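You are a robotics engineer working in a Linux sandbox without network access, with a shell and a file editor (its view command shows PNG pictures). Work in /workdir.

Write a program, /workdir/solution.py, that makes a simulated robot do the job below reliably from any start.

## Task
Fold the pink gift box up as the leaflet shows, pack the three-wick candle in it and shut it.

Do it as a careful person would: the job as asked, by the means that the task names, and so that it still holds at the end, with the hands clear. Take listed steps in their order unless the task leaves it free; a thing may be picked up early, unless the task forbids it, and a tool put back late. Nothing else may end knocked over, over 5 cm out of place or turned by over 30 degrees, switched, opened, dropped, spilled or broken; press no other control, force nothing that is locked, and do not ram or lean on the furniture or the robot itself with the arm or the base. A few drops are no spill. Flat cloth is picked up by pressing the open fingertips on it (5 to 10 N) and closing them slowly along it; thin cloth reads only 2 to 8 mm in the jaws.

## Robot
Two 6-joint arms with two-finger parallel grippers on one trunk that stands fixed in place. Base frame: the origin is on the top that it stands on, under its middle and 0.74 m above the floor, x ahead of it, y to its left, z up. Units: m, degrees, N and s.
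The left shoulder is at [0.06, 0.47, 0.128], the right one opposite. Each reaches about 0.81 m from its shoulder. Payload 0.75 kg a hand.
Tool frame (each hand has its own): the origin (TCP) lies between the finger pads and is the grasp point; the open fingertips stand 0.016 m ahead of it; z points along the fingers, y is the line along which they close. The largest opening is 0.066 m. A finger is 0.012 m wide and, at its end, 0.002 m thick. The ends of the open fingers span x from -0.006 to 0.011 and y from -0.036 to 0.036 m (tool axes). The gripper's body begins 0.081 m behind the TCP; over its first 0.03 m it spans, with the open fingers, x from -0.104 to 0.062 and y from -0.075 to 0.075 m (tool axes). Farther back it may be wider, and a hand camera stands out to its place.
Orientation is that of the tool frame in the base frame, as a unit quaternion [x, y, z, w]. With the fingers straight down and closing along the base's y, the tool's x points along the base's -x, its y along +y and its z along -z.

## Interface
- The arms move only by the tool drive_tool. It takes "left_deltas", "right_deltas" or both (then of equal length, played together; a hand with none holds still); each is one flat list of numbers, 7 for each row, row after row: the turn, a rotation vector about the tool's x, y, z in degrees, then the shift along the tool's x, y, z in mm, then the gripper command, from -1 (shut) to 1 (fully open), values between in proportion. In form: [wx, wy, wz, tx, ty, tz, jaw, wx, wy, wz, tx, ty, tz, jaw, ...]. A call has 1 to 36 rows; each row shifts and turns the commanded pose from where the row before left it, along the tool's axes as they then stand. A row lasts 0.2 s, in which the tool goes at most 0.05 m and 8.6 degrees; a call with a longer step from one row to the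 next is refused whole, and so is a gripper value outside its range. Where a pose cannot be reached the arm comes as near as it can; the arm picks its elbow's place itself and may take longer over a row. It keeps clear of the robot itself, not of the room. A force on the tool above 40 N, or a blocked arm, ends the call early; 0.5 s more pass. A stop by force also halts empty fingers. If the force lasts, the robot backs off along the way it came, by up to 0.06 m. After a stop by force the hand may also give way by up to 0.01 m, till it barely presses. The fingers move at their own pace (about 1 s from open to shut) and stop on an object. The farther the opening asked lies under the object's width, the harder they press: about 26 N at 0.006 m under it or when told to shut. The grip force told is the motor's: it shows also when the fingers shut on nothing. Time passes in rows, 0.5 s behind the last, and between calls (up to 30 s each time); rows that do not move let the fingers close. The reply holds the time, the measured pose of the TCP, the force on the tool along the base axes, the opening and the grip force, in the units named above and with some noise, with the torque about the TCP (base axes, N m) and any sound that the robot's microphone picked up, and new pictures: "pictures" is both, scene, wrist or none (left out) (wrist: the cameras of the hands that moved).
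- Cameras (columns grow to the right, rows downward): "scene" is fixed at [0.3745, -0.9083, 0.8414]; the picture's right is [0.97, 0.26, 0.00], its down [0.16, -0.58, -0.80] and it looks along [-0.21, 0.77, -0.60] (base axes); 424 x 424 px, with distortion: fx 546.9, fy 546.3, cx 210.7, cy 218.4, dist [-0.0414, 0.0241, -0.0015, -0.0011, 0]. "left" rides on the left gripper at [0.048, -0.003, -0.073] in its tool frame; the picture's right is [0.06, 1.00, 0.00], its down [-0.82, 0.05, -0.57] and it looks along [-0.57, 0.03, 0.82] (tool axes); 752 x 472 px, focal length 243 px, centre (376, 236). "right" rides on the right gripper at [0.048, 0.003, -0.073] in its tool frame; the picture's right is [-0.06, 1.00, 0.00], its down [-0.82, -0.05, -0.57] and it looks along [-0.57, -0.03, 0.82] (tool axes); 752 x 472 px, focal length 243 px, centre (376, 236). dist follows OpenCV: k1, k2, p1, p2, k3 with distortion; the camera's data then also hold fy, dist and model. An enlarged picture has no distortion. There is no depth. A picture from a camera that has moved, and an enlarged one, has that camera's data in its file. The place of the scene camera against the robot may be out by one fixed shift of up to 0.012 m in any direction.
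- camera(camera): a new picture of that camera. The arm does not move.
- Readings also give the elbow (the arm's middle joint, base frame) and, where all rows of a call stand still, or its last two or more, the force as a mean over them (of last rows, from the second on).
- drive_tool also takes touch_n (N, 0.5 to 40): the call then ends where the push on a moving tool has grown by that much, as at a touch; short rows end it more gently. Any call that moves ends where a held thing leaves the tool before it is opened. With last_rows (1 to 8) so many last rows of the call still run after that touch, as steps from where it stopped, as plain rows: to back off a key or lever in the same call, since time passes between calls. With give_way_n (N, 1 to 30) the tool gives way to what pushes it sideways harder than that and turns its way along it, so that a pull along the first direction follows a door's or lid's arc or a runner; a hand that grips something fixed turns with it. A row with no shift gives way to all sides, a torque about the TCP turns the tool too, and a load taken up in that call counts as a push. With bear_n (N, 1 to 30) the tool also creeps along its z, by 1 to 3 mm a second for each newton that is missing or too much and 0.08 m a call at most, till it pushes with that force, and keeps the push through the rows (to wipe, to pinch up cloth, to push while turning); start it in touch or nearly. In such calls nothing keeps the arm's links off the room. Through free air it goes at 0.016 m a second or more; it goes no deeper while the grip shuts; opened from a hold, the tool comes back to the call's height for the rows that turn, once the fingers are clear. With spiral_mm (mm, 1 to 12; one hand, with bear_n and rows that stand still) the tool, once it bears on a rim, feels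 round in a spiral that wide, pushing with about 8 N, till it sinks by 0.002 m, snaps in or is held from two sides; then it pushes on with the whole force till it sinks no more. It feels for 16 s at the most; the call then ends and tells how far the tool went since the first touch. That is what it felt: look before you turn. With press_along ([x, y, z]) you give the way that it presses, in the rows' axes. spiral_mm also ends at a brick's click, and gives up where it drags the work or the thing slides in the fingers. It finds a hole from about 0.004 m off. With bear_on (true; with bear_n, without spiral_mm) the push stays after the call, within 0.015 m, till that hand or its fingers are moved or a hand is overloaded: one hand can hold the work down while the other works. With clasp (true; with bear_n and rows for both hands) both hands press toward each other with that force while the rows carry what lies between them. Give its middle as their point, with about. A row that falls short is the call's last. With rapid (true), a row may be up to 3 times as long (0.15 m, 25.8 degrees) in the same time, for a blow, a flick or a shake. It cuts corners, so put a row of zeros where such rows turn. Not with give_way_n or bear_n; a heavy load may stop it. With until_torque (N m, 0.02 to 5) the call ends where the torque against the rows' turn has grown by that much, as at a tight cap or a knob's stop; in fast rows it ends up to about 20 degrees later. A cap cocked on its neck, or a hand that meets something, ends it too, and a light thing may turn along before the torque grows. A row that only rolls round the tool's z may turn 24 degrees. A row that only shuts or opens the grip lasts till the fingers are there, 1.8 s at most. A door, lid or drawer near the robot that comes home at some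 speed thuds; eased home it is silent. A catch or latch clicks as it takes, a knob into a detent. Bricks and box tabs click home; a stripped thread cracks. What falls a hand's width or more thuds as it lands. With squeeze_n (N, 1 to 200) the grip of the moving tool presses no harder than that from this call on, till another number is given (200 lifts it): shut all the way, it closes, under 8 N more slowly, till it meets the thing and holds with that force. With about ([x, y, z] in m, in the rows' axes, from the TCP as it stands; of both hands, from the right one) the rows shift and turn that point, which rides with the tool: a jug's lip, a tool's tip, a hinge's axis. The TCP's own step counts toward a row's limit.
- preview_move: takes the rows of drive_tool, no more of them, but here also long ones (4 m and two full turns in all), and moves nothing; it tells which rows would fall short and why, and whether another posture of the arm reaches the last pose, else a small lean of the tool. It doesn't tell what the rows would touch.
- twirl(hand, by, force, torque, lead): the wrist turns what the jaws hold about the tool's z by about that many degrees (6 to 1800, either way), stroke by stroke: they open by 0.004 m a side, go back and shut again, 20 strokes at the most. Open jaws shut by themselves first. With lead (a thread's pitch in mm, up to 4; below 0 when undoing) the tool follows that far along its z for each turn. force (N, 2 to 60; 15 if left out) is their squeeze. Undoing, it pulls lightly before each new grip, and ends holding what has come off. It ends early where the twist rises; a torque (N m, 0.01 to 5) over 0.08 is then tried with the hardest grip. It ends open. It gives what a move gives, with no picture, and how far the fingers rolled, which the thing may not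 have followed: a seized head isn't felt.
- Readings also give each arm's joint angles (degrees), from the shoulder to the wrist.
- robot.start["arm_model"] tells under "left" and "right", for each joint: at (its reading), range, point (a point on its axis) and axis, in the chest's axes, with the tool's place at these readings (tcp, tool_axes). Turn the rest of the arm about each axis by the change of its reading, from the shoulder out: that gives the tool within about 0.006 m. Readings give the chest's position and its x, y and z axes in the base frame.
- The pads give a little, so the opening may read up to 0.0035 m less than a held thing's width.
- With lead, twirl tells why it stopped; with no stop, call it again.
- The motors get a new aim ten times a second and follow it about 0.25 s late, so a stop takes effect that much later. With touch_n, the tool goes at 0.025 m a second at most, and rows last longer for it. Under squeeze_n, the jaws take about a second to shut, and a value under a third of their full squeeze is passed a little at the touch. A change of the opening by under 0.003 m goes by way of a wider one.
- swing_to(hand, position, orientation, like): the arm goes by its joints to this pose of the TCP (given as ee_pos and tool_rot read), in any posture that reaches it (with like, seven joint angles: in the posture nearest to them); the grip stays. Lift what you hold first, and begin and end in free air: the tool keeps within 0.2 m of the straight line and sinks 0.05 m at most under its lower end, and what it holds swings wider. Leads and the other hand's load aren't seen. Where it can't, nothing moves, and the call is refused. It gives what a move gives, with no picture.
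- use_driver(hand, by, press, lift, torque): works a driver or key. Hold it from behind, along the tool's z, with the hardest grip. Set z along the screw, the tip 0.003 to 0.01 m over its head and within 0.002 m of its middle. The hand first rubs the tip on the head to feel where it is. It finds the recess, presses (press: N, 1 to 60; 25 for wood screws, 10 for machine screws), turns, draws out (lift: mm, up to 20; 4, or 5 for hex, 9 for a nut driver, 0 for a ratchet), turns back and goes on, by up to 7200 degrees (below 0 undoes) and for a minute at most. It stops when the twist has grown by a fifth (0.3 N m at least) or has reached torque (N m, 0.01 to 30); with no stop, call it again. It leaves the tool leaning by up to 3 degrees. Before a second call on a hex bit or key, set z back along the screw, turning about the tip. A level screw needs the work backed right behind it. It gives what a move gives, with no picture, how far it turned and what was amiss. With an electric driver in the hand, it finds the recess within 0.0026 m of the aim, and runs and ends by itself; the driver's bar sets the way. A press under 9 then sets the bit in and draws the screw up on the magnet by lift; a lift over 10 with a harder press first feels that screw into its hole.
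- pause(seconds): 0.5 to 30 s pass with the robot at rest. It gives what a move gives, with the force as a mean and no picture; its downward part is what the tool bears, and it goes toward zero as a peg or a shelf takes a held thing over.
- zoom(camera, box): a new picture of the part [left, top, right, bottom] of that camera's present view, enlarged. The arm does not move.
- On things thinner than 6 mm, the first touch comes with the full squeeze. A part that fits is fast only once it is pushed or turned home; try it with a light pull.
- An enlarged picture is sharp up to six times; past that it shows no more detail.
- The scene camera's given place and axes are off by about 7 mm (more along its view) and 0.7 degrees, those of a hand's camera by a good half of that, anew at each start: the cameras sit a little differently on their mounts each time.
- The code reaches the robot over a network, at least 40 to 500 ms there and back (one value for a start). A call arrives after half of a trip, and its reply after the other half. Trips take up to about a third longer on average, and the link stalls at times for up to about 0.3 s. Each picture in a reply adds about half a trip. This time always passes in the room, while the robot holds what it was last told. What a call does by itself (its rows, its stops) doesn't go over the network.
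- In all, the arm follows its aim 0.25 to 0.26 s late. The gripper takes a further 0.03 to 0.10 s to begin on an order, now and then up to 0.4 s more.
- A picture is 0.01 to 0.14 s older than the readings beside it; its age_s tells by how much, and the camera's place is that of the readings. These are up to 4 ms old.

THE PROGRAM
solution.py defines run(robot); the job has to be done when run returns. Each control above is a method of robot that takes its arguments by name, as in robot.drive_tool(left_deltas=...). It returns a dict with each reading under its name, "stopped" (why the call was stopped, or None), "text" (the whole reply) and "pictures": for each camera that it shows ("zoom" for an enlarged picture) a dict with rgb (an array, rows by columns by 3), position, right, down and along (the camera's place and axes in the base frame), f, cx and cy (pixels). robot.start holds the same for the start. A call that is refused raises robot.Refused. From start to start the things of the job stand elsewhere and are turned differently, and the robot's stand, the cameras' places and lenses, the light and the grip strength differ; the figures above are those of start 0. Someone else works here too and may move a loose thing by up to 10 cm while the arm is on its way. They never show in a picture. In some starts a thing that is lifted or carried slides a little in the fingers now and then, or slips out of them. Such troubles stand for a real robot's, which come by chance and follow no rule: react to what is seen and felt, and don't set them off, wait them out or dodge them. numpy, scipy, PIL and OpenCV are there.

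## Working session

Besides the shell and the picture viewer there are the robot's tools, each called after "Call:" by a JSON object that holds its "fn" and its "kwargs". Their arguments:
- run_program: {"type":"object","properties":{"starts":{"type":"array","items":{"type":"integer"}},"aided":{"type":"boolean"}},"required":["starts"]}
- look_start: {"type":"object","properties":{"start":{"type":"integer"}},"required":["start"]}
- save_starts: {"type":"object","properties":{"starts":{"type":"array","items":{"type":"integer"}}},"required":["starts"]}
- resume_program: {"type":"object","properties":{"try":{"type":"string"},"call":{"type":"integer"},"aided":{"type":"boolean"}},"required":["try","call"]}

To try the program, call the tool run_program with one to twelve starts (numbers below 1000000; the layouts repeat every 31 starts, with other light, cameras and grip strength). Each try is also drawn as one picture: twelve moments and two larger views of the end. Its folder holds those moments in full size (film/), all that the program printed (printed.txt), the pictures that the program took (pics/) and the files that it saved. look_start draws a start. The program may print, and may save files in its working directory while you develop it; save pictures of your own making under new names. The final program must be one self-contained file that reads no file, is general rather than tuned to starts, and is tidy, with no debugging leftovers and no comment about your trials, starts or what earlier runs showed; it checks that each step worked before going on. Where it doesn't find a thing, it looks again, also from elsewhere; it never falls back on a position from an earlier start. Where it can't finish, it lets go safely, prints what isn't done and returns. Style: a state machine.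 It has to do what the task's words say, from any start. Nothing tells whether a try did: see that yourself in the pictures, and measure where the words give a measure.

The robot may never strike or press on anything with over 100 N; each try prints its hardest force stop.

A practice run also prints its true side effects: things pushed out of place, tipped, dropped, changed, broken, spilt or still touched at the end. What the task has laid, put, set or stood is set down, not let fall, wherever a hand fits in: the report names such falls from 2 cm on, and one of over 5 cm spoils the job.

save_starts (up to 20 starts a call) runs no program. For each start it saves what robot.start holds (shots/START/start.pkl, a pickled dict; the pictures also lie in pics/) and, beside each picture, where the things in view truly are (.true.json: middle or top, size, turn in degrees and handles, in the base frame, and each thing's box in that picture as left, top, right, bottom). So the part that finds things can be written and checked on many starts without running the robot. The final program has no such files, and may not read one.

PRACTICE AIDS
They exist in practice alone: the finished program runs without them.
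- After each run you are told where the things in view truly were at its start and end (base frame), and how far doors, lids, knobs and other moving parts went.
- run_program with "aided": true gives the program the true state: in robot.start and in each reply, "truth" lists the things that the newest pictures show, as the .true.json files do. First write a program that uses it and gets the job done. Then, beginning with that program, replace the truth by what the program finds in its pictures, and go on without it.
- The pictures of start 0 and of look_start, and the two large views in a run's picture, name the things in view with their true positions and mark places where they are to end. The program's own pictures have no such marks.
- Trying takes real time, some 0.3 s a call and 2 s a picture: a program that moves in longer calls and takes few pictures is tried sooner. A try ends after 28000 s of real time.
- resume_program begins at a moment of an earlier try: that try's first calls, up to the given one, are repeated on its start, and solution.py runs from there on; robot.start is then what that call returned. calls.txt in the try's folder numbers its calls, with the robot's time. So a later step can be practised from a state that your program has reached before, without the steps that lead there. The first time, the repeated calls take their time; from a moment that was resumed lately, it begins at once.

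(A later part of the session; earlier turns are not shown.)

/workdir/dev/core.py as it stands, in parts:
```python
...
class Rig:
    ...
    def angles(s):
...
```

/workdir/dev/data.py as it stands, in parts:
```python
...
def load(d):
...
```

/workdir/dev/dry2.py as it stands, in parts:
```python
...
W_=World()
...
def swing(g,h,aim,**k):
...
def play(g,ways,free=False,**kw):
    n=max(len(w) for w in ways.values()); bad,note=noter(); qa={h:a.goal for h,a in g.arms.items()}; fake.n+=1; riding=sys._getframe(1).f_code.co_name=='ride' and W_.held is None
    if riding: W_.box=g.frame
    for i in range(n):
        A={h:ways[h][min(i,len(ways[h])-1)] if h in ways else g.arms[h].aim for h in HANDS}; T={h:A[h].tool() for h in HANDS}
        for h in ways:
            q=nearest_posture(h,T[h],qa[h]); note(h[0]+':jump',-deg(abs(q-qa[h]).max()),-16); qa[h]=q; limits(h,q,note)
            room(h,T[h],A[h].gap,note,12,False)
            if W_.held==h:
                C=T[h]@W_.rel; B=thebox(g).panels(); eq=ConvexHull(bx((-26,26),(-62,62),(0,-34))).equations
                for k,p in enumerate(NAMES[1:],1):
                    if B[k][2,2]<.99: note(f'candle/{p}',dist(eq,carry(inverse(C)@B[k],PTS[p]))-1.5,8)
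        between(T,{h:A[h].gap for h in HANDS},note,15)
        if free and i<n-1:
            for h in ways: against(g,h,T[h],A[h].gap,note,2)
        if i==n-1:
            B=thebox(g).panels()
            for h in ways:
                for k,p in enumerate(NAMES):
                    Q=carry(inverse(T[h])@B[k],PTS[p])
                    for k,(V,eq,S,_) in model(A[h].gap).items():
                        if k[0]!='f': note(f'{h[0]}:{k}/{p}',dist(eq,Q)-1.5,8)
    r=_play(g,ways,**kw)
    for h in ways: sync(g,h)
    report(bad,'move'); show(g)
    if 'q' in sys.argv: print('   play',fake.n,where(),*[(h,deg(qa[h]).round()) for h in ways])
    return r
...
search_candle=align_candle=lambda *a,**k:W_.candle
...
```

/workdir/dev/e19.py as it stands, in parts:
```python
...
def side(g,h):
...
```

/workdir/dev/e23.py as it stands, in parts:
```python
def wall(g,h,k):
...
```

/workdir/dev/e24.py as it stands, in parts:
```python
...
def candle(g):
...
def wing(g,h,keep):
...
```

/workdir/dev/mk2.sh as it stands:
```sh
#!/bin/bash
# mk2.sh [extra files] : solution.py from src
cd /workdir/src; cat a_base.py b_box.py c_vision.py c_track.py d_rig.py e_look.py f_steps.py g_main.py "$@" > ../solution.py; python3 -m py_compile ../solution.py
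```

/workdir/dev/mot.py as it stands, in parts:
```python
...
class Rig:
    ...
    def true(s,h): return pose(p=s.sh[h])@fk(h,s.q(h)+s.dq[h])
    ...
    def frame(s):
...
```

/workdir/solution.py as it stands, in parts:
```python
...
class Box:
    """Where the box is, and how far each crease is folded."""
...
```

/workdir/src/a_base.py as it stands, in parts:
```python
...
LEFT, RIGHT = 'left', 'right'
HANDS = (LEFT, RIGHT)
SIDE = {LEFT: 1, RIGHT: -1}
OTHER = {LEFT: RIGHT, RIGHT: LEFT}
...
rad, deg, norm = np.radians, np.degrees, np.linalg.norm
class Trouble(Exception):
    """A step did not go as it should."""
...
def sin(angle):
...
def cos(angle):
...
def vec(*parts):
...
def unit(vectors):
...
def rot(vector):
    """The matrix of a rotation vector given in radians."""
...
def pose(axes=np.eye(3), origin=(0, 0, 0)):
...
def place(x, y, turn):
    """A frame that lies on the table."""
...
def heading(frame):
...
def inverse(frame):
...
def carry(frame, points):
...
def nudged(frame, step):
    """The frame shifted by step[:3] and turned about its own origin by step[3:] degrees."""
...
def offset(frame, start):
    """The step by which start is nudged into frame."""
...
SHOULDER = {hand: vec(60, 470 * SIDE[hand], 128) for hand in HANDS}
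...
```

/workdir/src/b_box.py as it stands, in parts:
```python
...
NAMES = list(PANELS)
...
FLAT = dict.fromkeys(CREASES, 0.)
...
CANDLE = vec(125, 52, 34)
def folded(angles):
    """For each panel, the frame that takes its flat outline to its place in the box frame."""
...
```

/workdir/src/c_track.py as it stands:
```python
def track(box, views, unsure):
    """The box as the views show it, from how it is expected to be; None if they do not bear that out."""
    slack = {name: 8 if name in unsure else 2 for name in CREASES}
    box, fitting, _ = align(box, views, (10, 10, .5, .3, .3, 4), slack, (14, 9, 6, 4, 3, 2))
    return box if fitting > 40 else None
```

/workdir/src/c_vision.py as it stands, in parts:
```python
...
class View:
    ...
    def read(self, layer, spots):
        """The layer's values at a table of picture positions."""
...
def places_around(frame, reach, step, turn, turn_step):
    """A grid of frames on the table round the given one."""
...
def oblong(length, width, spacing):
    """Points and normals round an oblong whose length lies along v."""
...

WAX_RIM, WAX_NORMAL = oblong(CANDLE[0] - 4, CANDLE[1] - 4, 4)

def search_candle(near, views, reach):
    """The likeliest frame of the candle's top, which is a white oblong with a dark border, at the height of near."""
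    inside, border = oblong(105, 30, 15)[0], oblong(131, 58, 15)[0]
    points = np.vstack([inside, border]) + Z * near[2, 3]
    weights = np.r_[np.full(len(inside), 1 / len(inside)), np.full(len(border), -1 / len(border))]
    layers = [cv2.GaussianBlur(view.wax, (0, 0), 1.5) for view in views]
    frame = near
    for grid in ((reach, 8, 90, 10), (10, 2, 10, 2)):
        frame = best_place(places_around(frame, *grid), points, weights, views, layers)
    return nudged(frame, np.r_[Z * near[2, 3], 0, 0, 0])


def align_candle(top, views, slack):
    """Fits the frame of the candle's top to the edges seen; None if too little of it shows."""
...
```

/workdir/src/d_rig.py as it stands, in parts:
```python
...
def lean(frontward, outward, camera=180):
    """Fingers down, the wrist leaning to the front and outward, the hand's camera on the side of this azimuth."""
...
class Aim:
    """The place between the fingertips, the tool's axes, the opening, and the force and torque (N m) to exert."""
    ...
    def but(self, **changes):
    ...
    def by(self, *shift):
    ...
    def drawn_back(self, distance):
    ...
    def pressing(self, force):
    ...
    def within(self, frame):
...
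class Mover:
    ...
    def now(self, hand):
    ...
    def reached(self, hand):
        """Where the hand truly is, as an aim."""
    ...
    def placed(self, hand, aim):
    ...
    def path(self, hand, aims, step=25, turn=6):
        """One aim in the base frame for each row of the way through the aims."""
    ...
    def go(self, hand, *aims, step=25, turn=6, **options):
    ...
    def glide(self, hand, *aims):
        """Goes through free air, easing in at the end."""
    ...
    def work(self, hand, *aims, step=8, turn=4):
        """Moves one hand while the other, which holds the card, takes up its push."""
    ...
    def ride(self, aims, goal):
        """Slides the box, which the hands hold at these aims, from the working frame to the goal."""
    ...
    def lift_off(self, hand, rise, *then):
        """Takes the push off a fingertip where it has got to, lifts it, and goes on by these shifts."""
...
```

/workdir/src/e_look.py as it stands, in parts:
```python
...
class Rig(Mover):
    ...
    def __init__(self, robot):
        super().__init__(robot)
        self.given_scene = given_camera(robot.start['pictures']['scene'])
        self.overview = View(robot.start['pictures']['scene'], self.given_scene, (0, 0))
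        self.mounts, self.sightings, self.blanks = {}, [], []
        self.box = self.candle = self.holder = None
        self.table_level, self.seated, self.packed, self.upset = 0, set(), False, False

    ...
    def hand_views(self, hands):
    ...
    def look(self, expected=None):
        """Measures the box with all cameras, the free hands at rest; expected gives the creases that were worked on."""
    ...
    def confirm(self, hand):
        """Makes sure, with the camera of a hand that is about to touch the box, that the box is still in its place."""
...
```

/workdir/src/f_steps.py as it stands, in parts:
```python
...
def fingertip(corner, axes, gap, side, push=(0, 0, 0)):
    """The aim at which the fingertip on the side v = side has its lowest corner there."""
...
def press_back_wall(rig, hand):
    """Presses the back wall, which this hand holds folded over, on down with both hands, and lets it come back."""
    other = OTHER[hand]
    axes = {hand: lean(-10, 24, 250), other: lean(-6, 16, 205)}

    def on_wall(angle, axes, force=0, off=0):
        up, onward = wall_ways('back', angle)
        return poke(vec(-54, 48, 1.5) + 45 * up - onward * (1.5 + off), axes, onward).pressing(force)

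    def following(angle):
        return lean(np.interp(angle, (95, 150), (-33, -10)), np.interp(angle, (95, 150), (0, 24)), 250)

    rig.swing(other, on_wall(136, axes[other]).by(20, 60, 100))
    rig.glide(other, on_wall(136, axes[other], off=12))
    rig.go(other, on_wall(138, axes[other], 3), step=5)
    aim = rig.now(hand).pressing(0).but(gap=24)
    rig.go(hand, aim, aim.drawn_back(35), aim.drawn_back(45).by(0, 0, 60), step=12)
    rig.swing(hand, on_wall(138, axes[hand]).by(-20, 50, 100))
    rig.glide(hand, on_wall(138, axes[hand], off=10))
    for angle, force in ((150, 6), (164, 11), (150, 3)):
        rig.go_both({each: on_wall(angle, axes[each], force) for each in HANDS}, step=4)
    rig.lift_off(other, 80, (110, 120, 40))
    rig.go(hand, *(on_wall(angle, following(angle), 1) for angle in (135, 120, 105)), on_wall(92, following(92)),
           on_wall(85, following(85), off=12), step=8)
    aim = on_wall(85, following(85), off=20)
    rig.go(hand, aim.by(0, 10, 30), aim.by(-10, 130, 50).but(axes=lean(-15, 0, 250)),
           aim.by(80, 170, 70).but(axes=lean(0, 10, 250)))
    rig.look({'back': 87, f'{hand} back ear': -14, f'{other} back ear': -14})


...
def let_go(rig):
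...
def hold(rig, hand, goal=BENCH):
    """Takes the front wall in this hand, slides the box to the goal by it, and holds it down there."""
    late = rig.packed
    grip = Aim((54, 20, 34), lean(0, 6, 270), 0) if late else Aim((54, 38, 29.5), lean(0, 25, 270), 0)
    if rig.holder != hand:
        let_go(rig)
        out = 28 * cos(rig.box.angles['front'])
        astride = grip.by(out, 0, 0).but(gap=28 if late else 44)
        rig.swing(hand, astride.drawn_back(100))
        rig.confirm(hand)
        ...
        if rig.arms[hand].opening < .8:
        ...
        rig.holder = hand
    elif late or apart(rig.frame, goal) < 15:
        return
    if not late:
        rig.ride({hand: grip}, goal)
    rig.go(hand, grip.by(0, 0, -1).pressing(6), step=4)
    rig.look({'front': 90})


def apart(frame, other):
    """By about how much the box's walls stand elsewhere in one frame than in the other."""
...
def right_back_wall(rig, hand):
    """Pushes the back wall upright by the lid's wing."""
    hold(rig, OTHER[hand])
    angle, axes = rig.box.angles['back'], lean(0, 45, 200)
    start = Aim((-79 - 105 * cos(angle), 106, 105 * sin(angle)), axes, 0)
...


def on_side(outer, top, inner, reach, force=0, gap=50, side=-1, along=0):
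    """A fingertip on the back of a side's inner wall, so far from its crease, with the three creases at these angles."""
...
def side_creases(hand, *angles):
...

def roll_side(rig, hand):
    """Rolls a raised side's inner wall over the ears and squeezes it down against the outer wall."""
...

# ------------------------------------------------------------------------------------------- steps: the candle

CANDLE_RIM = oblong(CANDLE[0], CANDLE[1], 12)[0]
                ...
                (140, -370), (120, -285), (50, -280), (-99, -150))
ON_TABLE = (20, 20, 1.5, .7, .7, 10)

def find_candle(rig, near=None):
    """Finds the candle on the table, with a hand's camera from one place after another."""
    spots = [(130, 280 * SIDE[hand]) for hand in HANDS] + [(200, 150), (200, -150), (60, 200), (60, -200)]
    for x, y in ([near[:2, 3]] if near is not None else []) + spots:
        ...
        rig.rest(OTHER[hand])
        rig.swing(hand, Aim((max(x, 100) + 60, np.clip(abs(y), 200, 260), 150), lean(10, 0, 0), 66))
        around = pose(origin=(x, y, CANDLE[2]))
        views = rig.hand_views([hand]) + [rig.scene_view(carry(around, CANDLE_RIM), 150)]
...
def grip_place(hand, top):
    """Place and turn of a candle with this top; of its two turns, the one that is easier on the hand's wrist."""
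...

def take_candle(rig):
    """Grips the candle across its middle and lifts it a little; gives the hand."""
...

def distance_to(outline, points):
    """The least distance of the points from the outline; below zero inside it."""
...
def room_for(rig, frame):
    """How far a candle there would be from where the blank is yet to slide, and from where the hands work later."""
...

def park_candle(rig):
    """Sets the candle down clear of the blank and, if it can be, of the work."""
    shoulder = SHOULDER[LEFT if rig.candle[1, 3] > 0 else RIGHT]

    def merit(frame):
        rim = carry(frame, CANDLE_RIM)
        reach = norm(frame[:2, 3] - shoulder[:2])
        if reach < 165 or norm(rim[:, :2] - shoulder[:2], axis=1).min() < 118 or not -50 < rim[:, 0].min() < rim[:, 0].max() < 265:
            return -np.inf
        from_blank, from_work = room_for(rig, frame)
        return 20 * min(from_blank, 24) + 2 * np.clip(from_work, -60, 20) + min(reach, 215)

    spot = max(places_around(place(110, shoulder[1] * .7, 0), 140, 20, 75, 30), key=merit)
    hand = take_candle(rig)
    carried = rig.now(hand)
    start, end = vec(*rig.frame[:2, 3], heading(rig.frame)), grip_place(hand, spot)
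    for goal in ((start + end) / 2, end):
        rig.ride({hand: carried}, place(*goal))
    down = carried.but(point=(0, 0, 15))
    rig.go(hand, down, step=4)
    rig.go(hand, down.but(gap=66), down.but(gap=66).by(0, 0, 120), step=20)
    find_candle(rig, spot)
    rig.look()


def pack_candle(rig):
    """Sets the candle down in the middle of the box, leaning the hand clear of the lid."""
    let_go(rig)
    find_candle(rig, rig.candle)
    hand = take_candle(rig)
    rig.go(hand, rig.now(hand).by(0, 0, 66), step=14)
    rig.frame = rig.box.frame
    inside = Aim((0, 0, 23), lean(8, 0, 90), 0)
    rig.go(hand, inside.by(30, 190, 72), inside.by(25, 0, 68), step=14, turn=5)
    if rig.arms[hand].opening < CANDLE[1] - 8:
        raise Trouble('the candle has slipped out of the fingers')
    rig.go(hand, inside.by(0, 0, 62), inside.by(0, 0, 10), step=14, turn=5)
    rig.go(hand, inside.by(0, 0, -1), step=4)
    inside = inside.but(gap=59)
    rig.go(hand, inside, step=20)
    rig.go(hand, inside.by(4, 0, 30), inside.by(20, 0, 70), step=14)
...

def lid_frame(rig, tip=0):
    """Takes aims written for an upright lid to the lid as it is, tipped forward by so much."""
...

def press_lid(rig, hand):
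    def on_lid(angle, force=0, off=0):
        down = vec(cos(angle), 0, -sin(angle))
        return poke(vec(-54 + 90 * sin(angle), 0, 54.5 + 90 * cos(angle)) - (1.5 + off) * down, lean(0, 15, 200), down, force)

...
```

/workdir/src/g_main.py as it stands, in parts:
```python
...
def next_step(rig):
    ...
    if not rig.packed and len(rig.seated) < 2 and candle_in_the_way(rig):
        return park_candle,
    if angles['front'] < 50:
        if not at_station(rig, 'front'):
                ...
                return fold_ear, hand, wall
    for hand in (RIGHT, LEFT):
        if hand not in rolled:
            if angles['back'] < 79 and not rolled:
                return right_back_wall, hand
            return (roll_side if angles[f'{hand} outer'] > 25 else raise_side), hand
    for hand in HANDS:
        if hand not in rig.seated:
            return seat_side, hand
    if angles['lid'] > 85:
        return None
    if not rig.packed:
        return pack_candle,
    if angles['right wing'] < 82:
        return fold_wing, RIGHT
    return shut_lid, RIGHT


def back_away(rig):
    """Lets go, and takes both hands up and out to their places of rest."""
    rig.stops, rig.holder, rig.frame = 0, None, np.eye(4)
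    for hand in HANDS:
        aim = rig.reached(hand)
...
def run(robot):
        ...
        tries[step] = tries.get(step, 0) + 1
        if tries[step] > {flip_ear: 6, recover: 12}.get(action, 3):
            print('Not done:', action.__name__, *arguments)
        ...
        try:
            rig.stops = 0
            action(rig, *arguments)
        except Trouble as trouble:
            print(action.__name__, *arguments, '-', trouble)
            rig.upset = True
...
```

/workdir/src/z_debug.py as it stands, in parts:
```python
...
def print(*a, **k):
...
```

```bash
cd /workdir && python3 - <<'E'
import re
def sub(path, old, new):
    s=open(path).read(); assert s.count(old)==1,(path,old[:60],s.count(old)); open(path,'w').write(s.replace(old,new))
def between(path, a, b, new):
    s=open(path).read(); i=s.index(a); j=s.index(b,i) if b else len(s); open(path,'w').write(s[:i]+new+s[j:])
F='src/f_steps.py'
sub('src/c_vision.py','oblong(CANDLE[0] - 4, CANDLE[1] - 4, 4)','oblong(CANDLE[0] - 8, CANDLE[1] - 8, 4)')
sub('src/c_vision.py','oblong(131, 58, 15)','oblong(128, 55, 15)')
sub(F,'((150, 6), (164, 11), (150, 3))','((150, 6), (158, 9), (152, 2), (164, 9), (150, 3))')
sub(F,"""    elif late or apart(rig.frame, goal) < 15:
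        return
    if not late:
        rig.ride({hand: grip}, goal)
""","""    elif apart(rig.frame, goal) < 25:
        return
    if not late or apart(rig.frame, goal) > 20:
        rig.ride({hand: grip}, goal)
""")
sub(F,'''    """Pushes the back wall upright by the lid's wing."""
    hold(rig, OTHER[hand])
''','''    """Pushes the back wall upright by the lid's wing, so that its ear leaves room for the side to roll over it."""
''')
sub(F,"""    other = OTHER[hand]
    hold(rig, other)
    lift, shift = (20, 0) if rig.box.angles[f'{other} outer'] > 80 else (30, -4)
""","""    other = OTHER[hand]
    hold(rig, other)
    if not rig.seated:
        right_back_wall(rig, hand)
    lift, shift = (20, 0) if rig.seated else (30, -4)
""")
between(F,'def roll_side','# ------------------------------------------------------------------------------------------- steps: the candle','''def on_outer_wall(angle, force=0, off=0):
    """The outer fingertip on a side's outer wall at this angle, the inner one over the rest of that side."""
    up, inward = vec(0, cos(angle), sin(angle)), vec(0, -sin(angle), cos(angle))
    return fingertip(vec(8, 88.3, 1.5) + 44 * up - (1.5 + off) * inward, lean(14, np.interp(angle, (45, 90), (40, 25))), 66,
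                     1, force * inward)


def roll_side(rig, hand):
    """Rolls a raised side's inner wall over the ears and squeezes it down against the outer wall."""
    hold(rig, OTHER[hand])
    if not rig.seated:
        right_back_wall(rig, hand)
    outer, top, inner = (rig.box.angles[name] for name in side_creases(hand, 0, 0, 0))
    if top + inner < 70:
        outer, top = min(outer, 60), min(top, 30)
        way = [on_side(*stage) for stage in ((outer - 15, top - 4, 0, 66), (outer - 5, top - 2, 0, 34), (60, 35, 3, 32, 1),
                                             (86, 50, 6, 33, 1), (90, 70, 10, 35, 2))]
    else:
        way = [on_outer_wall(outer, off=10).drawn_back(45), on_outer_wall(outer, off=8), on_outer_wall((outer + 90) / 2, 1),
               on_outer_wall(90, 2)]
    rig.swing(hand, way[0].by(0, 20, 50))
    rig.glide(hand, way[0])
    rig.heard = ''
    rig.work(hand, *way[1:], on_side(90, 90, 12, 37, 2, 48), on_side(90, 90, 30, 39, 2, 44), step=6)
    for inner, gap in ((48, 37), (64, 28), (76, 20)):
        rig.go(hand, on_side(90, 90, inner, 40, 2 * cos(inner), gap, along=2 * sin(inner)), step=5)
    for reach, force in ((40, 2), (42, 4), (45, 8)):
        rig.go(hand, on_side(90, 90, 90, reach, 0, 12, along=force).but(gap=0), step=4, squeeze_n=7)
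    aim = rig.now(hand).pressing(0).but(gap=40)
    rig.go(hand, aim, aim.by(0, 0, 90), aim.by(20, 70, 110), step=14, squeeze_n=200)
    rig.look({**side_creases(hand, 90, 80, 100), 'back': 86})


def seat_side(rig, hand):
    """Presses on a side's ridge until its tabs click into the floor."""
    aim = Aim((8, 82.5, 57), lean(16, 0, 270), 0)
    if rig.holder == hand:
        let_go(rig)
    rig.swing(hand, aim.by(25, 30, 70))
    rig.confirm(hand)
    rig.glide(hand, aim.by(0, 0, 10))
    for force in (5, 10, 13):
        rig.go(hand, aim.pressing(force), step=4)
        if force > 5 and 'click' in rig.heard:
            break
    rig.lift_off(hand, 50, (30, 60, 30))
    if 'click' in rig.heard:
        rig.seated.add(hand)
    rig.look(side_creases(hand, 90, 88, 92))


''')
between(F,'def take_candle','def distance_to','''def candle_hand(rig):
    return LEFT if rig.candle[1, 3] > 0 else RIGHT


def spare_reach(hand, top):
    """By how much a candle is far enough from the arm's foot for the hand, which is wide across it, to grip it."""
    away = top[:2, 3] - SHOULDER[hand][:2]
    return norm(away) - 142 - 45 * min(1, 1.5 * abs(unit(away) @ top[:2, 0]))


def sight_candle(rig, hand, near, slack=ON_TABLE):
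    """The candle's top as this hand's camera shows it close to where it is expected; None if it is not there."""
    views = rig.hand_views([hand])
    top = align_candle(search_candle(near, views, 16), views, slack)
    return top if top is not None and norm(offset(top, near)[:2]) < 18 else None


def draw_candle_out(rig):
    """Slides a candle that stands too near the arm's foot outward, with the fingertips on its top."""
    hand = candle_hand(rig)
    away = rig.candle[:2, 3] - SHOULDER[hand][:2]
    rig.frame = place(*rig.candle[:2, 3], deg(np.arctan2(away[1], away[0])))
    press = Aim((12, 0, rig.candle[2, 3]), lean(10, 0), 0)
    rig.swing(hand, press.by(0, 0, 110))
    rig.glide(hand, press.by(0, 0, 40).but(gap=66))
    if sight_candle(rig, hand, rig.candle) is not None:
        rig.glide(hand, press.by(0, 0, 10))
        rig.go(hand, press.pressing(6), press.by(205 - norm(away), 0, 0).pressing(6), step=5)
    rig.lift_off(hand, 100)
    find_candle(rig, rig.candle)


def take_candle(rig, hand):
    """Grips the candle across its middle and lifts it a little; tells whether it did, else it finds the candle anew."""
    seen = rig.candle
    rig.frame = place(*grip_place(hand, seen))
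    grip = Aim((0, 0, seen[2, 3] - 20), lean(0, 0, 90), 66)
    rig.swing(hand, grip.by(0, 0, 120))
    for height in (60, 32):
        rig.glide(hand, grip.by(0, 0, height))
        seen = sight_candle(rig, hand, seen)
        if seen is None:
            break
        turn = heading(rig.frame)
        rig.frame = place(*seen[:2, 3], turn + (heading(seen) - turn + 90) % 180 - 90)
    else:
        rig.go(hand, grip.by(0, 0, 26), grip, step=6)
        if rig.reached(hand).point[2] < grip.point[2] + 7:
            rig.go(hand, grip.but(gap=0), step=40)
            rig.go(hand, grip.but(gap=0).by(0, 0, 14), step=6)
            if has_candle(rig, hand):
                return True
            rig.go(hand, grip.but(gap=0), grip, step=10)
    rig.go(hand, grip.by(0, 0, 130))
    find_candle(rig, rig.candle)
    return False


def has_candle(rig, hand):
    return abs(rig.arms[hand].opening - CANDLE[1] + 1) < 5


def carry_candle(rig, hand, goal):
    """Takes the candle that the hand holds low over the table to this place and turn."""
    carried, start = rig.now(hand), vec(*rig.frame[:2, 3], heading(rig.frame))
    for share in (.5, 1):
        rig.ride({hand: carried}, place(*start + (goal - start) * share))
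        if not has_candle(rig, hand):
            rig.candle = nudged(rig.frame, np.r_[Z * CANDLE[2], 0, 0, 0])
            raise Trouble('the candle has slipped out of the fingers')


''')
between(F,'def park_candle','def lid_frame','''def park_candle(rig):
    """Sets the candle down clear of the blank and, if it can be, of the work."""
    hand = candle_hand(rig)
    shoulder = SHOULDER[hand]

    def merit(frame):
        rim = carry(frame, CANDLE_RIM)
        if (spare_reach(hand, frame) < 8 or norm(rim[:, :2] - shoulder[:2], axis=1).min() < 118
                or not -50 < rim[:, 0].min() < rim[:, 0].max() < 265):
            return -np.inf
        from_blank, from_work = room_for(rig, frame)
        return 20 * min(from_blank, 24) + 2 * np.clip(from_work, -60, 20) + min(spare_reach(hand, frame), 40)

    spot = max(places_around(place(110, shoulder[1] * .7, 0), 140, 20, 75, 30), key=merit)
    if take_candle(rig, hand):
        carry_candle(rig, hand, grip_place(hand, spot))
        down = rig.now(hand).but(point=(0, 0, 13))
        rig.go(hand, down, step=4)
        rig.go(hand, down.but(gap=66), down.but(gap=66).by(0, 0, 120), step=20)
        find_candle(rig, spot)
        rig.look()


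def pack_candle(rig):
    """Sets the candle down in the box, leaning the hand clear of the lid."""
    let_go(rig)
    hand, box = candle_hand(rig), rig.box.frame
    if not take_candle(rig, hand):
        return
    carry_candle(rig, hand, vec(*carry(box, (20, 185 * SIDE[hand], 0))[:2], heading(box)))
    rig.frame = box
    inside = Aim((0, 0, 21), lean(8, 0, 90), 0)
    rig.go(hand, inside.by(20, 185, 68), step=14)
    rig.go(hand, inside.by(20, 0, 68), step=14)
    top = rig.placed(hand, Aim(rig.reached(hand).point + 20 * Z, rot(Y * rad(8)), 0))
    top = sight_candle(rig, hand, pose(top.axes, top.point), IN_HAND) if has_candle(rig, hand) else None
    if top is None:
        raise Trouble('the candle has slipped out of the fingers')
    rig.confirm(hand)
    aside = (carry(inverse(box), top[:3, 3])[1] - CANDLE_SEAT) * SIDE[hand] - rig.reached(hand).point[1]
    inside = inside.by(0, -aside, 0)
    rig.go(hand, inside.by(0, 0, 62), inside.by(0, 0, 10), step=14, turn=5)
    rig.go(hand, inside.by(0, 0, -1), step=4)
    inside = inside.but(gap=59)
    rig.go(hand, inside, step=20)
    rig.go(hand, inside.by(4, 0, 30), inside.by(20, 0, 70), step=14)
    top = sight_candle(rig, hand, box @ pose(origin=(0, CANDLE_SEAT, CANDLE[2] + 3)))
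    rig.go(hand, inside.by(40, 150, 110))
    rig.candle, rig.packed = top, top is not None
    rig.look({'lid': 0})


# ---------------------------------------------------------------------------------------------- steps: the lid

''')
sub(F,"ON_TABLE = (20, 20, 1.5, .7, .7, 10)","ON_TABLE, IN_HAND = (20, 20, 1.5, .7, .7, 10), (10, 10, 4, 4, 4, 3)\nCANDLE_SEAT = -4")
between(F,'def lid_frame','def press_lid','''def lid_frame(rig, tip):
    """Takes aims written for an upright lid to the lid as it is when tipped forward by so much."""
    lid = NAMES.index('lid')
    return (folded({**FLAT, 'back': np.clip(rig.box.angles['back'], 84, 92), 'lid': tip})[lid]
            @ inverse(folded({**FLAT, 'back': 90})[lid]))


def on_wing(angle, reach=33, off=0):
    """One fingertip behind a wing at this angle, the other behind the lid; low down at first, so that the lid stays."""
    tip = vec(-54 + reach * sin(angle) - (2 + off) * cos(angle), 77 + reach * cos(angle) + (2 + off) * sin(angle),
              np.interp(angle, (30, 75, 120, 170), (82, 100, 100, 112)))
    gap = np.interp(angle, (0, 90, 180), (16, 6, 3)) + max(0, tip[0] + 54)
    return Aim(tip - X * gap / 2, lean(0, np.interp(angle, (0, 150), (34, 54)), 270), gap)


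def overfold_wing(rig, hand, last):
    """Rolls a wing over toward the lid as far as the last angle, while the other hand holds the box."""
    hold(rig, OTHER[hand])
    lid, first = lid_frame(rig, rig.box.angles['lid']), np.clip(rig.box.angles[f'{hand} wing'] - 15, 0, 90)
    start = on_wing(first, 32, 22).within(lid)
    rig.swing(hand, start.by(70, 70, 55))
    rig.glide(hand, start.by(0, 60, 20), start)
    rig.work(hand, *(on_wing(angle, 31 if angle < 50 else 33).within(lid)
                     .but(push=2 * vec(cos(angle), -sin(angle), 0) * (first <= angle < 120))
                     for angle in (first, 25, 50, 75, 95, 115, 135, last) if angle >= first))
    return lid


def leave_wing(rig, hand, lid):
    rig.go(hand, *(aim.within(lid) for aim in (on_wing(150, 31), on_wing(130, 36), on_wing(100, 38), on_wing(90, 38, 14))),
           step=10)
    rig.go(hand, on_wing(90, 38, 40).within(lid).by(0, 10, 25), on_wing(90, 38, 60).within(lid).by(60, 20, 40))


def fold_wing(rig, hand):
    leave_wing(rig, hand, overfold_wing(rig, hand, 166))
    rig.look({f'{hand} wing': 88, 'lid': 0})


def take_lid(rig, hand):
    """Folds this hand's wing flat against the lid and holds the lid by it, tipped forward to clear the robot's trunk."""
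    flat = on_wing(178).but(gap=0)
    rig.go(hand, flat.within(overfold_wing(rig, hand, 155)), step=6)
    if rig.arms[hand].opening < 3.5:
        raise Trouble('the lid and its wing are not between the fingers')
    rig.work(hand, flat.within(lid_frame(rig, 14)).but(push=1.5 * X), step=4, turn=3)
    let_go(rig)
    rig.holder = hand
    rig.look({'lid': 13, f'{hand} wing': 173})


def on_tuck(angle, turn, reach=30, off=0):
    """One fingertip on the tuck flap of an upright lid, the other behind the lid, the hand turned by so much."""
    tip = vec(-54 + reach * sin(angle) - (1.5 + off) * cos(angle), 8, 159.2 + reach * cos(angle) + (1.5 + off) * sin(angle))
    across = vec(cos(turn), 0, -sin(turn))
    gap = max(16, (tip[0] + 55.5) / across[0] + np.interp(angle, (80, 110), (5, 0)))
    return Aim(tip - across * gap / 2, rot(Y * rad(turn)) @ lean(0, 18, 90), gap)


def fold_tuck(rig, hand):
    """Folds the tuck flap of the lid that the other hand holds, and takes the lid over by it."""
    other, first = OTHER[hand], np.clip(rig.box.angles['tuck'] - 10, 0, 60)
    lid = lid_frame(rig, rig.box.angles['lid'])
    start = on_tuck(first, -15, 34, 22).within(lid)
    rig.swing(hand, start.by(50, 110, 50))
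    rig.glide(hand, start.by(0, 40, 40), start)
    rig.go(hand, *(on_tuck(*stage).within(lid) for stage in (
        (first, -15, 34), (25, -15, 34), (50, -18, 33), (75, -24, 32), (95, -30, 31), (110, -34, 30)) if stage[0] >= first),
        step=7)
    leave_wing(rig, other, lid)
    rig.holder = hand
    rig.look({'tuck': 108, f'{other} wing': 102})
    if rig.box.angles['tuck'] < 90 or min(rig.box.angles[f'{side} wing'] for side in HANDS) < 70:
        raise Trouble('the flaps of the lid are not folded')


def shut_lid(rig, hand):
    """Lowers the lid until its flaps are in the box, and presses it home."""
    take_lid(rig, OTHER[hand])
    fold_tuck(rig, hand)
    rig.go(hand, *(on_tuck(110, -36).within(lid_frame(rig, tip)) for tip in (30, 45, 55, 64, 70, 74)), step=7, turn=3)
    aim = rig.now(hand)
    aim = aim.by(*8 * aim.axes[:, 1] * np.sign(aim.axes[0, 1])).but(gap=aim.gap + 16)
    rig.go(hand, aim, aim.by(0, 0, 45), step=12)
    rig.holder = None
    press_lid(rig, hand)


''')
sub(F,'vec(-54 + 90 * sin(angle), 0, 54.5 + 90 * cos(angle))','vec(-54 + 80 * sin(angle), 0, 54.5 + 80 * cos(angle))')
G='src/g_main.py'
between(G,"    for hand in (RIGHT, LEFT):\n        if hand not in rolled","def back_away","""    for hand in (RIGHT, LEFT):
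        if hand not in rolled:
            return (roll_side if angles[f'{hand} outer'] > 25 else raise_side), hand
        if hand not in rig.seated:
            return seat_side, hand
    if angles['lid'] > 85:
        return None
    if not rig.packed:
        return with_candle(rig, pack_candle)
    if angles['right wing'] < 72:
        return fold_wing, RIGHT
    return shut_lid, RIGHT


def with_candle(rig, action):
    \"\"\"That step, unless the candle must first be brought to where it can be gripped.\"\"\"
    return action if spare_reach(candle_hand(rig), rig.candle) > 0 else draw_candle_out,


""")
sub(G,"        return park_candle,\n","        return with_candle(rig, park_candle)\n")
sub(G,"{flip_ear: 6, recover: 12}","{flip_ear: 6, park_candle: 6, pack_candle: 6, find_candle: 6, recover: 12}")
E
grep -n "has_candle\|opening=\|W_.held" dev/dry2.py | head; dev/mk2.sh; (python3 dev/dry2.py 6 s > /tmp/d6.txt 2>&1 & python3 dev/dry2.py 29 s > /tmp/d29.txt 2>&1; wait); tail -n +1 /tmp/d6.txt | cut -c1-200 | tail -60
```

```text
55:        W_.held=None
76:        if W_.held!=h and not any(n in where() for n in('take_candle','park_candle','pack_candle')): note(f'{h[0]}:{k}/candle',dist(eq,carry(inverse(T)@W_.candle,CPT)),8)
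92:    a.opening=59 if gap==40 and 'flip_ear' in where() else max(gap,2)
93:    if gap<1 and 'shut_lid' in where(): a.opening=5
95:    if gap<1 and 'take_candle' in where() and W_.held is None: W_.held=h; W_.rel=inverse(tool)@W_.candle
96:    if W_.held==h:
98:        if gap<1: a.opening=50
99:        else: W_.held=None
119:    n=max(len(w) for w in ways.values()); bad,note=noter(); qa={h:a.goal for h,a in g.arms.items()}; fake.n+=1; riding=sys._getframe(1).f_code.co_name=='ride' and W_.held is None
126:            if W_.held==h:
-- find_candle t 23
-- drag_blank t 26
-- survey_again t 53
-- flip_ear front t 70
-- raise_wall front t 99
#39 SWING raise_wall:1033 r:lim6=5
#43 move raise_wall:1039 r:lim6=7
#44 move raise_wall:1040 r:lim6=7
#45 move raise_wall:1041 r:lim6=7
#48 move raise_wall:1045 r:cam/table=12
#49 move raise_wall:1049 r:cam/right inner=7 r:cam/table=12
#50 move raise_wall:1052 r:cam/table=12
-- slide_to_back_station t 150
-- flip_ear back t 177
-- raise_wall back t 207
#81 SWING raise_wall:1048>press_back_wall:1068 l:rail/mast=18
#82 move raise_wall:1048>press_back_wall:1069 l:rail/mast=12 l:wrist/mast=18
#87 move raise_wall:1048>press_back_wall:1076 l:rail/mast=18
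#88 move raise_wall:1048>press_back_wall:1076 l:rail/mast=19
#89 move raise_wall:1048>press_back_wall:1076 l:rail/mast=19
#90 move raise_wall:1048>press_back_wall:1076 l:rail/mast=19
#91 move raise_wall:1048>press_back_wall:1076 l:rail/mast=18
#92 move raise_wall:1048>press_back_wall:1077 l:rail/mast=18
#94 move raise_wall:1048>press_back_wall:1078 r:jump=-17
#95 move raise_wall:1048>press_back_wall:1081 r:jump=-17
-- fold_ear left front t 283
#98 SWING fold_ear:1134>hold:1105 r:f+/tuck=8 r:f+/lid=9
-- fold_ear left back t 320
#110 move fold_ear:1151 l:elbow=-151 l:jump=-22 l:f-/left back ear=2 l:rail/left wing=6
-- fold_ear right front t 341
-- fold_ear right back t 382
#129 move fold_ear:1151 r:elbow=-151 r:jump=-22 r:f+/right back ear=2 r:rail/right wing=6
-- raise_side right t 403
#135 move raise_side:1192>right_back_wall:1164 r:elbow=-150
-- roll_side right t 447
#150 move roll_side:1229>right_back_wall:1164 r:elbow=-150
#159 move roll_side:1243 r:rail/right inner=5
#160 move roll_side:1243 r:rail/right inner=2
#161 move roll_side:1245 r:rail/right inner=1
#162 move roll_side:1245 r:rail/right inner=-1
#163 move roll_side:1245 r:rail/right inner=-4
-- seat_side right t 494
-- raise_side left t 514
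-- roll_side left t 563
#193 move roll_side:1243 l:rail/left inner=5
#194 move roll_side:1243 l:rail/left inner=2
#195 move roll_side:1245 l:rail/left inner=1
#196 move roll_side:1245 l:rail/left inner=-1
#197 move roll_side:1245 l:rail/left inner=-4
-- seat_side left t 593
-- draw_candle_out t 613
#210 move draw_candle_out:1328 l:f+/candle=-0 l:f-/candle=0
#213 SWING draw_candle_out:1330>find_candle:1283 r:f-/front=-4 r:f+/front=-1 r:f-/right top=4 r:f-/right inner=4
-- draw_candle_out t 631
#218 move draw_candle_out:1328 l:f+/candle=-0 l:f-/candle=0
-- draw_candle_out t 647
#225 move draw_candle_out:1328 l:f+/candle=-0 l:f-/candle=0
-- draw_candle_out t 663
Not done: draw_candle_out
calls 229 time 665
```

```bash
cd /workdir && cat > dev/ed.py <<'E'
def sub(path, old, new):
    s=open(path).read(); assert s.count(old)==1,(path,old[:60],s.count(old)); open(path,'w').write(s.replace(old,new))
def between(path, a, b, new):
    s=open(path).read(); i=s.index(a); j=s.index(b,i) if b else len(s); open(path,'w').write(s[:i]+new+s[j:])
F='/workdir/src/f_steps.py'; G='/workdir/src/g_main.py'; L='/workdir/src/e_look.py'; R='/workdir/src/d_rig.py'; V='/workdir/src/c_vision.py'; T='/workdir/src/c_track.py'
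E
python3 - <<'E'
exec(open('/workdir/dev/ed.py').read())
sub(F,"""    spots = [(130, 280 * SIDE[hand])""","""    let_go(rig)
    spots = [(130, 280 * SIDE[hand])""")
sub(F,"""    hand = candle_hand(rig)
    away =""","""    let_go(rig)
    hand = candle_hand(rig)
    away =""")
sub(F,"""    seen = rig.candle
    rig.frame = place(*grip_place""","""    let_go(rig)
    seen = rig.candle
    rig.frame = place(*grip_place""")
sub(F,'''clear of the lid."""
    let_go(rig)
''','''clear of the lid."""
''')
E
cat > dev/dry_extra.py <<'E'
_dco=draw_candle_out
def draw_candle_out(rig):
    away=W_.candle[:2,3]-SHOULDER[LEFT][:2]; _dco(rig); W_.candle=nudged(W_.candle,np.r_[unit(away)*(205-norm(away)),0,0,0,0]); rig.candle=W_.candle
E
dev/mk2.sh; (python3 dev/dry2.py 6 s > /tmp/d6.txt 2>&1 & python3 dev/dry2.py 29 s > /tmp/d29.txt 2>&1; wait); sed -n '/seat_side left/,$p' /tmp/d6.txt | cut -c1-200; sed -n '1,/flip_ear front/p;/seat_side left/,/fold_wing/p' /tmp/d29.txt | cut -c1-200
```

```text
-- seat_side left t 593
-- draw_candle_out t 613
#212 move draw_candle_out:3>draw_candle_out:1330 l:f+/candle=-0 l:f-/candle=0
-- pack_candle t 635
#225 move pack_candle:1430 candle/left outer=-18 candle/left inner=-18 candle/left front ear=-18 candle/left back ear=-9
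#226 move pack_candle:1438 l:rail/lid=-2 l:rail/tuck=2
#227 move pack_candle:1439 l:rail/lid=-3
#228 move pack_candle:1441 l:rail/lid=-3
-- fold_wing right t 677
-- shut_lid right t 712
#263 move shut_lid:1536>press_lid:1544 r:f-/tuck=-6 r:f+/tuck=-4
#264 move shut_lid:1536>press_lid:1545 r:cam/tuck=-8 r:rail/right wing=-7 r:rail/tuck=-4 r:cam/lid=5
#265 move shut_lid:1536>press_lid:1546 r:cam/tuck=-2 r:rail/tuck=-2 r:rail/right wing=1 r:cam/lid=5
The candle is packed and the box is shut.
calls 267 time 800
-- find_blank t 0
-- find_candle t 23
-- drag_blank t 26
-- park_candle t 52
-- survey_again t 80
-- flip_ear front t 97
-- seat_side left t 620
-- pack_candle t 640
#228 move pack_candle:1426>carry_candle:1370 candle/left wing=7
#231 move pack_candle:1438 l:rail/lid=-2 l:rail/tuck=2
#232 move pack_candle:1439 l:rail/lid=-3
#233 move pack_candle:1441 l:rail/lid=-3
-- fold_wing right t 687
```

```bash
cd /workdir && sed -n 1424,1432p solution.py; grep -h "candle got" runs/065_start*/log.txt | awk '{print $5,$6,$7}' | tr '\n' ' '
```

```text
    if not take_candle(rig, hand):
        return
    carry_candle(rig, hand, vec(*carry(box, (20, 185 * SIDE[hand], 0))[:2], heading(box)))
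    rig.frame = box
    inside = Aim((0, 0, 21), lean(8, 0, 90), 0)
    rig.go(hand, inside.by(20, 185, 68), step=14)
    rig.go(hand, inside.by(20, 0, 68), step=14)
    top = rig.placed(hand, Aim(rig.reached(hand).point + 20 * Z, rot(Y * rad(8)), 0))
    top = sight_candle(rig, hand, pose(top.axes, top.point), IN_HAND) if has_candle(rig, hand) else None
[160.0, 274.3, -50.8] [161.1, 273.8, -51.5] [30.0, 249.6, -60.2] [29.7, 250.2, -60.3] [28.0, 249.8, -59.6] [-6.7, 193.2, -59.4] [-8.9, 192.5, -59.0] [212.9, 0.4, -0.1] [245.2, 304.8, -49.9] [243.7, 306.0, -50.2] [29.6, 251.4, -60.1] [29.6, 251.4, -59.9] [30.2, 248.7, -59.9] [212.8, -6.3, 0.3] [76.4, 266.3, 57.7] [80.6, 265.2, 56.9] [30.9, 249.6, -60.1] [96.7, 264.7, -61.0] [96.1, 264.8, -60.8] [29.7, 250.5, -59.5] [33.8, 225.8, -72.9] False False true [64.4, 281.5, -72.8] [65.6, 279.7, -72.7] [27.4, 249.2, -59.5] [173.9, 329.7, 67.9] [177.6, 327.1, 67.9] [230.7, 426.6, 1.8] [231.9, 426.2, 1.7] [231.6, 423.4, 1.7] [225.8, 425.6, 1.8] [225.4, 423.3, 1.9] [225.6, 425.6, 2.0] [225.4, 423.5, 1.8] [225.6, 425.6, 2.0] [225.4, 423.5, 1.7] [225.8, 426.0, 2.1] [225.6, 423.5, 1.7] [225.8, 425.5, 2.1] [225.7, 425.9, 2.0] [225.7, 423.2, 1.9] [225.7, 425.4, 2.1] [225.4, 423.3, 1.7] [225.7, 425.8, 2.0] [225.6, 423.3, 1.8] [225.6, 425.9, 1.9] [225.7, 423.6, 1.9] [225.7, 426.0, 1.9] 
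```

```bash
cd /workdir && python3 - <<'E'
exec(open('/workdir/dev/ed.py').read())
sub(F,"""        rig.swing(hand, Aim((max(x, 100) + 60, np.clip(abs(y), 200, 260), 150), lean(10, 0, 0), 66))
""","""        lookout = Aim((max(x, 100) + 60, np.clip(abs(y), 200, 260), 150), lean(10, 0, 0), 66)
        rig.swing(hand, lookout)
        rig.go(hand, lookout)
""")
between(F,'def carry_candle','def distance_to','''def carry_candle(rig, hand, *goals):
    """Takes the candle that the hand holds low over the table through these places and turns."""
    carried = rig.now(hand)
    for goal in goals:
        rig.ride({hand: carried}, place(*goal))
        if not has_candle(rig, hand):
            raise Trouble('the candle has slipped out of the fingers')


''')
sub(F,"""        carry_candle(rig, hand, grip_place(hand, spot))
""","""        start, end = vec(*rig.frame[:2, 3], heading(rig.frame)), grip_place(hand, spot)
        carry_candle(rig, hand, (start + end) / 2, end)
""")
sub(F,"""    carry_candle(rig, hand, vec(*carry(box, (20, 185 * SIDE[hand], 0))[:2], heading(box)))
""","""    x, y, _ = carry(box, (20, 255 * SIDE[hand], 0))
    carry_candle(rig, hand, (rig.frame[0, 3], max(rig.frame[1, 3], y, key=abs), heading(rig.frame)), (x, y, heading(box)))
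""")
sub(F,"""            if has_candle(rig, hand):
                return True
""","""            if has_candle(rig, hand):
                rig.candle = None
                return True
""")
sub(F,"""    rig.go(hand, grip.by(0, 0, 130))
    find_candle(rig, rig.candle)
    return False""","""    rig.go(hand, grip.by(0, 0, 130))
    find_candle(rig, rig.candle)
    return False""")
E
sed -i 's/if free and i<n-1:/if (free or W_.held) and i<n-1:/; s/for h in ways: against(g,h,T\[h\],A\[h\].gap,note,2)/for h in ways: against(g,h,T[h],A[h].gap,note,2 if free else 12)/' dev/dry2.py
dev/mk2.sh; (python3 dev/dry2.py 6 s > /tmp/d6.txt 2>&1 & python3 dev/dry2.py 29 s > /tmp/d29.txt 2>&1; wait); sed -n '/seat_side left/,/fold_wing/p' /tmp/d6.txt | cut -c1-200; sed -n '1,/flip_ear front/p;/seat_side left/,/fold_wing/p' /tmp/d29.txt | cut -c1-200; python3 - <<'E'
import glob,sys
sys.path.insert(0,'/workdir/dev')
E
```

```text
-- seat_side left t 594
-- draw_candle_out t 614
#213 move draw_candle_out:3>draw_candle_out:1332 l:f+/candle=-0 l:f-/candle=0
-- pack_candle t 638
#228 move pack_candle:1442 l:rail/lid=-2 l:rail/tuck=-2
#229 move pack_candle:1443 l:rail/lid=-3 l:rail/tuck=4
#230 move pack_candle:1445 l:rail/lid=-3 l:f+/front=4 l:rail/tuck=11
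-- fold_wing right t 680
-- find_blank t 0
-- find_candle t 23
-- drag_blank t 27
-- park_candle t 53
-- survey_again t 82
-- flip_ear front t 99
-- seat_side left t 622
-- pack_candle t 642
#233 move pack_candle:1442 l:rail/lid=-2 l:rail/tuck=-2
#234 move pack_candle:1443 l:rail/lid=-3 l:rail/tuck=4
#235 move pack_candle:1445 l:rail/lid=-3 l:f+/front=4 l:rail/tuck=11
-- fold_wing right t 690
```

```bash
cd /workdir && python3 - <<'E'
exec(open('/workdir/dev/ed.py').read())
sub(F,"""                rig.candle = None
                return True""","""                rig.candle, rig.carrier = None, hand
                return True""")
sub(F,"""def distance_to(""","""def set_candle_down(rig):
    \"\"\"Sets the candle down on the table where the hand is, or beside the box if it is over that.\"\"\"
    hand, rig.carrier = rig.carrier, None
    if hand and has_candle(rig, hand):
        rig.frame = rig.box.frame
        aim = rig.now(hand)
        if rig.seated and aim.point[1] < 170:
            rig.go(hand, aim.but(point=(*aim.point[:2], 90)), aim.but(point=(20, 200, 90)), step=14)
            aim = rig.now(hand)
        down = aim.but(point=(*aim.point[:2], 13))
        rig.go(hand, down.by(0, 0, 12), step=14)
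        rig.go(hand, down, step=4)
        rig.go(hand, down.but(gap=66), down.but(gap=66).by(0, 0, 120), step=20)


def distance_to(""")
sub(F,"""        down = rig.now(hand).but(point=(0, 0, 13))
        rig.go(hand, down, step=4)
        rig.go(hand, down.but(gap=66), down.but(gap=66).by(0, 0, 120), step=20)
""","""        set_candle_down(rig)
""")
sub(F,"""    inside = inside.but(gap=59)
""","""    inside, rig.carrier = inside.but(gap=59), None
""")
sub(G,"""    rig.stops, rig.holder, rig.frame = 0, None, np.eye(4)
""","""    rig.stops = 0
    set_candle_down(rig)
    rig.holder, rig.frame = None, np.eye(4)
""")
sub(L,"self.box = self.candle = self.holder = None","self.box = self.candle = self.holder = self.carrier = None")
E
dev/mk2.sh; python3 dev/dry2.py 8 s 2>&1 | grep -v "raise_wall\|roll_side:\|fold_ear:\|right_back" | cut -c1-150; python3 dev/mkd.py truth=1
```

```text
-- find_blank t 0
-- find_candle t 24
-- park_candle t 27
#15 move park_candle:1429>take_candle:1352 l:elbow=-150
#16 move park_candle:1429>take_candle:1354 l:elbow=-150
#22 move park_candle:1432>set_candle_down:1390 l:f+/lid=10 l:f-/lid=10
-- park_candle t 60
#36 move park_candle:1432>set_candle_down:1390 l:f+/lid=10 l:f-/lid=10
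-- park_candle t 91
#50 move park_candle:1432>set_candle_down:1390 l:f+/lid=10 l:f-/lid=10
-- park_candle t 121
#64 move park_candle:1432>set_candle_down:1390 l:f+/lid=10 l:f-/lid=10
-- park_candle t 151
#78 move park_candle:1432>set_candle_down:1390 l:f+/lid=10 l:f-/lid=10
-- park_candle t 182
#92 move park_candle:1432>set_candle_down:1390 l:f+/lid=10 l:f-/lid=10
-- park_candle t 212
Not done: park_candle
calls 95 time 212
```

```bash
cd /workdir && cat > dev/t.py <<'E'
import json
exec(open('/workdir/solution.py').read().split('# ==DEBUG==')[0])
class Rg: pass
for k in range(31):
    rig=Rg(); rig.blanks=[1]
    for t in json.load(open(f'/workdir/shots/{k}/pics/000_scene.true.json'))['things']:
        if t['name']=='pink gift box': rig.box=Box(place(*np.array(t['centre'][:2])*1000,t['yaw']-90),FLAT)
        elif 'candle' in t['name']: rig.candle=pose(origin=(0,0,34))@place(*np.array(t['centre'][:2])*1000,t['yaw']-90)
        elif k<3: print(t['name'],t['centre'] if 'centre' in t else t, t.get('size'))
    fb,fw=room_for(rig,rig.candle)
    if fb>=14: print(k,'clear',round(fb),round(fw),'spare',round(spare_reach(LEFT,rig.candle))); continue
    hand=LEFT; shoulder=SHOULDER[hand]
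    def merit(frame):
        rim = carry(frame, CANDLE_RIM)
        if (spare_reach(hand, frame) < 5 or norm(rim[:, :2] - shoulder[:2], axis=1).min() < 112
                or not -50 < rim[:, 0].min() < rim[:, 0].max() < 278):
            return -np.inf
        from_blank, from_work = room_for(rig, frame)
        return 20 * min(from_blank, 24) + 2 * np.clip(from_work, -60, 20) + min(spare_reach(hand, frame), 40)
    spot = max(places_around(place(110, shoulder[1] * .7, 0), 140, 20, 75, 15), key=merit)
    print(k,'box',rig.box.frame[:2,3].round(),round(heading(rig.box.frame)),'spare',round(spare_reach(LEFT,rig.candle)),'-> spot',spot[:2,3],round(heading(spot)),np.round(room_for(rig,spot)),round(spare_reach(hand,spot)))
E
python3 dev/t.py; python3 dev/mont.py 4 424 shots/{8,7,17,24,22,18,9,5}/pics/000_scene.png
```

```text
pink gift box inside {'name': 'pink gift box inside', 'top': [0.17, -0.03, 0.003], 'size': [0.132, 0.081], 'yaw': 104.0} [0.132, 0.081]
pink gift box left front ear [0.276, -0.116, 0.002] None
pink gift box front wall [0.251, -0.01, 0.002] None
pink gift box left outer wall [0.201, -0.141, 0.002] None
pink gift box left wall top [0.208, -0.17, 0.002] None
pink gift box left inner wall [0.215, -0.199, 0.002] None
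pink gift box right front ear [0.225, 0.095, 0.002] None
pink gift box left back ear [0.122, -0.154, 0.002] None
pink gift box right outer wall [0.146, 0.082, 0.002] None
pink gift box back wall [0.095, -0.049, 0.002] None
pink gift box right wall top [0.139, 0.111, 0.002] None
pink gift box right inner wall [0.132, 0.14, 0.002] None
pink gift box left lid wing [0.041, -0.161, 0.002] None
pink gift box lid [0.019, -0.067, 0.002] None
0 clear 38 -53 spare 32
pink gift box inside {'name': 'pink gift box inside', 'top': [0.184, -0.004, 0.003], 'size': [0.132, 0.081], 'yaw': 80.0} [0.132, 0.081]
pink gift box front wall [0.267, -0.018, 0.002] None
pink gift box right front ear [0.284, 0.089, 0.002] None
pink gift box left front ear [0.248, -0.125, 0.002] None
pink gift box right outer wall [0.207, 0.109, 0.002] None
pink gift box right wall top [0.211, 0.138, 0.002] None
pink gift box left outer wall [0.169, -0.118, 0.002] None
pink gift box right inner wall [0.216, 0.167, 0.002] None
pink gift box left wall top [0.164, -0.148, 0.002] None
pink gift box back wall [0.108, 0.009, 0.002] None
pink gift box left inner wall [0.159, -0.177, 0.002] None
pink gift box right back ear [0.127, 0.115, 0.002] None
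pink gift box left back ear [0.092, -0.099, 0.002] None
pink gift box lid [0.03, 0.022, 0.002] None
1 clear 76 -37 spare 0
pink gift box inside {'name': 'pink gift box inside', 'top': [0.144, 0.003, 0.003], 'size': [0.132, 0.081], 'yaw': 113.0} [0.132, 0.081]
pink gift box right front ear [0.178, 0.135, 0.002] None
pink gift box left inner wall [0.215, -0.156, 0.002] None
pink gift box right inner wall [0.08, 0.165, 0.002] None
pink gift box right wall top [0.091, 0.138, 0.002] None
pink gift box left wall top [0.204, -0.129, 0.002] None
pink gift box right outer wall [0.103, 0.111, 0.002] None
2 clear 62 21 spare -15
3 clear 34 -106 spare 88
4 box [222. -18.] -26 spare 103 -> spot [ 10. 209.] -45 [24. 24.] 86
5 box [183.  41.] -36 spare 43 -> spot [250. 429.] 0 [139.  26.] 7
6 clear 33 6 spare -13
7 clear 36 -3 spare 59
8 box [149. 124.] -31 spare 7 -> spot [250. 429.] 0 [54. 26.] 7
9 clear 120 -3 spare -39
10 clear 18 -2 spare 1
11 clear 61 -79 spare 59
12 box [232. -35.] -16 spare 50 -> spot [ 10. 209.] -45 [54. 24.] 86
13 clear 30 -6 spare 17
14 box [252.  57.] 7 spare 77 -> spot [ 10. 209.] -45 [42. 24.] 86
15 clear 16 -134 spare 140
16 clear 36 -108 spare 65
17 box [159.  41.] -26 spare 65 -> spot [250. 429.] 0 [132.  26.] 7
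18 box [168.  48.] 35 spare 48 -> spot [ 10. 249.] -45 [25. 51.] 49
19 clear 63 -8 spare -2
20 clear 112 -33 spare 21
21 clear 18 -20 spare 34
22 box [162.  -7.] 2 spare 53 -> spot [ 10. 209.] -45 [43. 24.] 86
23 box [185.  36.] -23 spare 69 -> spot [-10. 289.] -15 [28. 86.] 45
24 box [150.  39.] 20 spare 13 -> spot [ 10. 269.] -30 [29. 68.] 46
25 box [215.  42.] 5 spare 68 -> spot [ 10. 209.] -45 [26. 24.] 86
26 clear 56 -2 spare 0
27 clear 52 11 spare -5
28 clear 34 -25 spare 27
29 clear 50 -25 spare 20
30 clear 41 -17 spare 31
```

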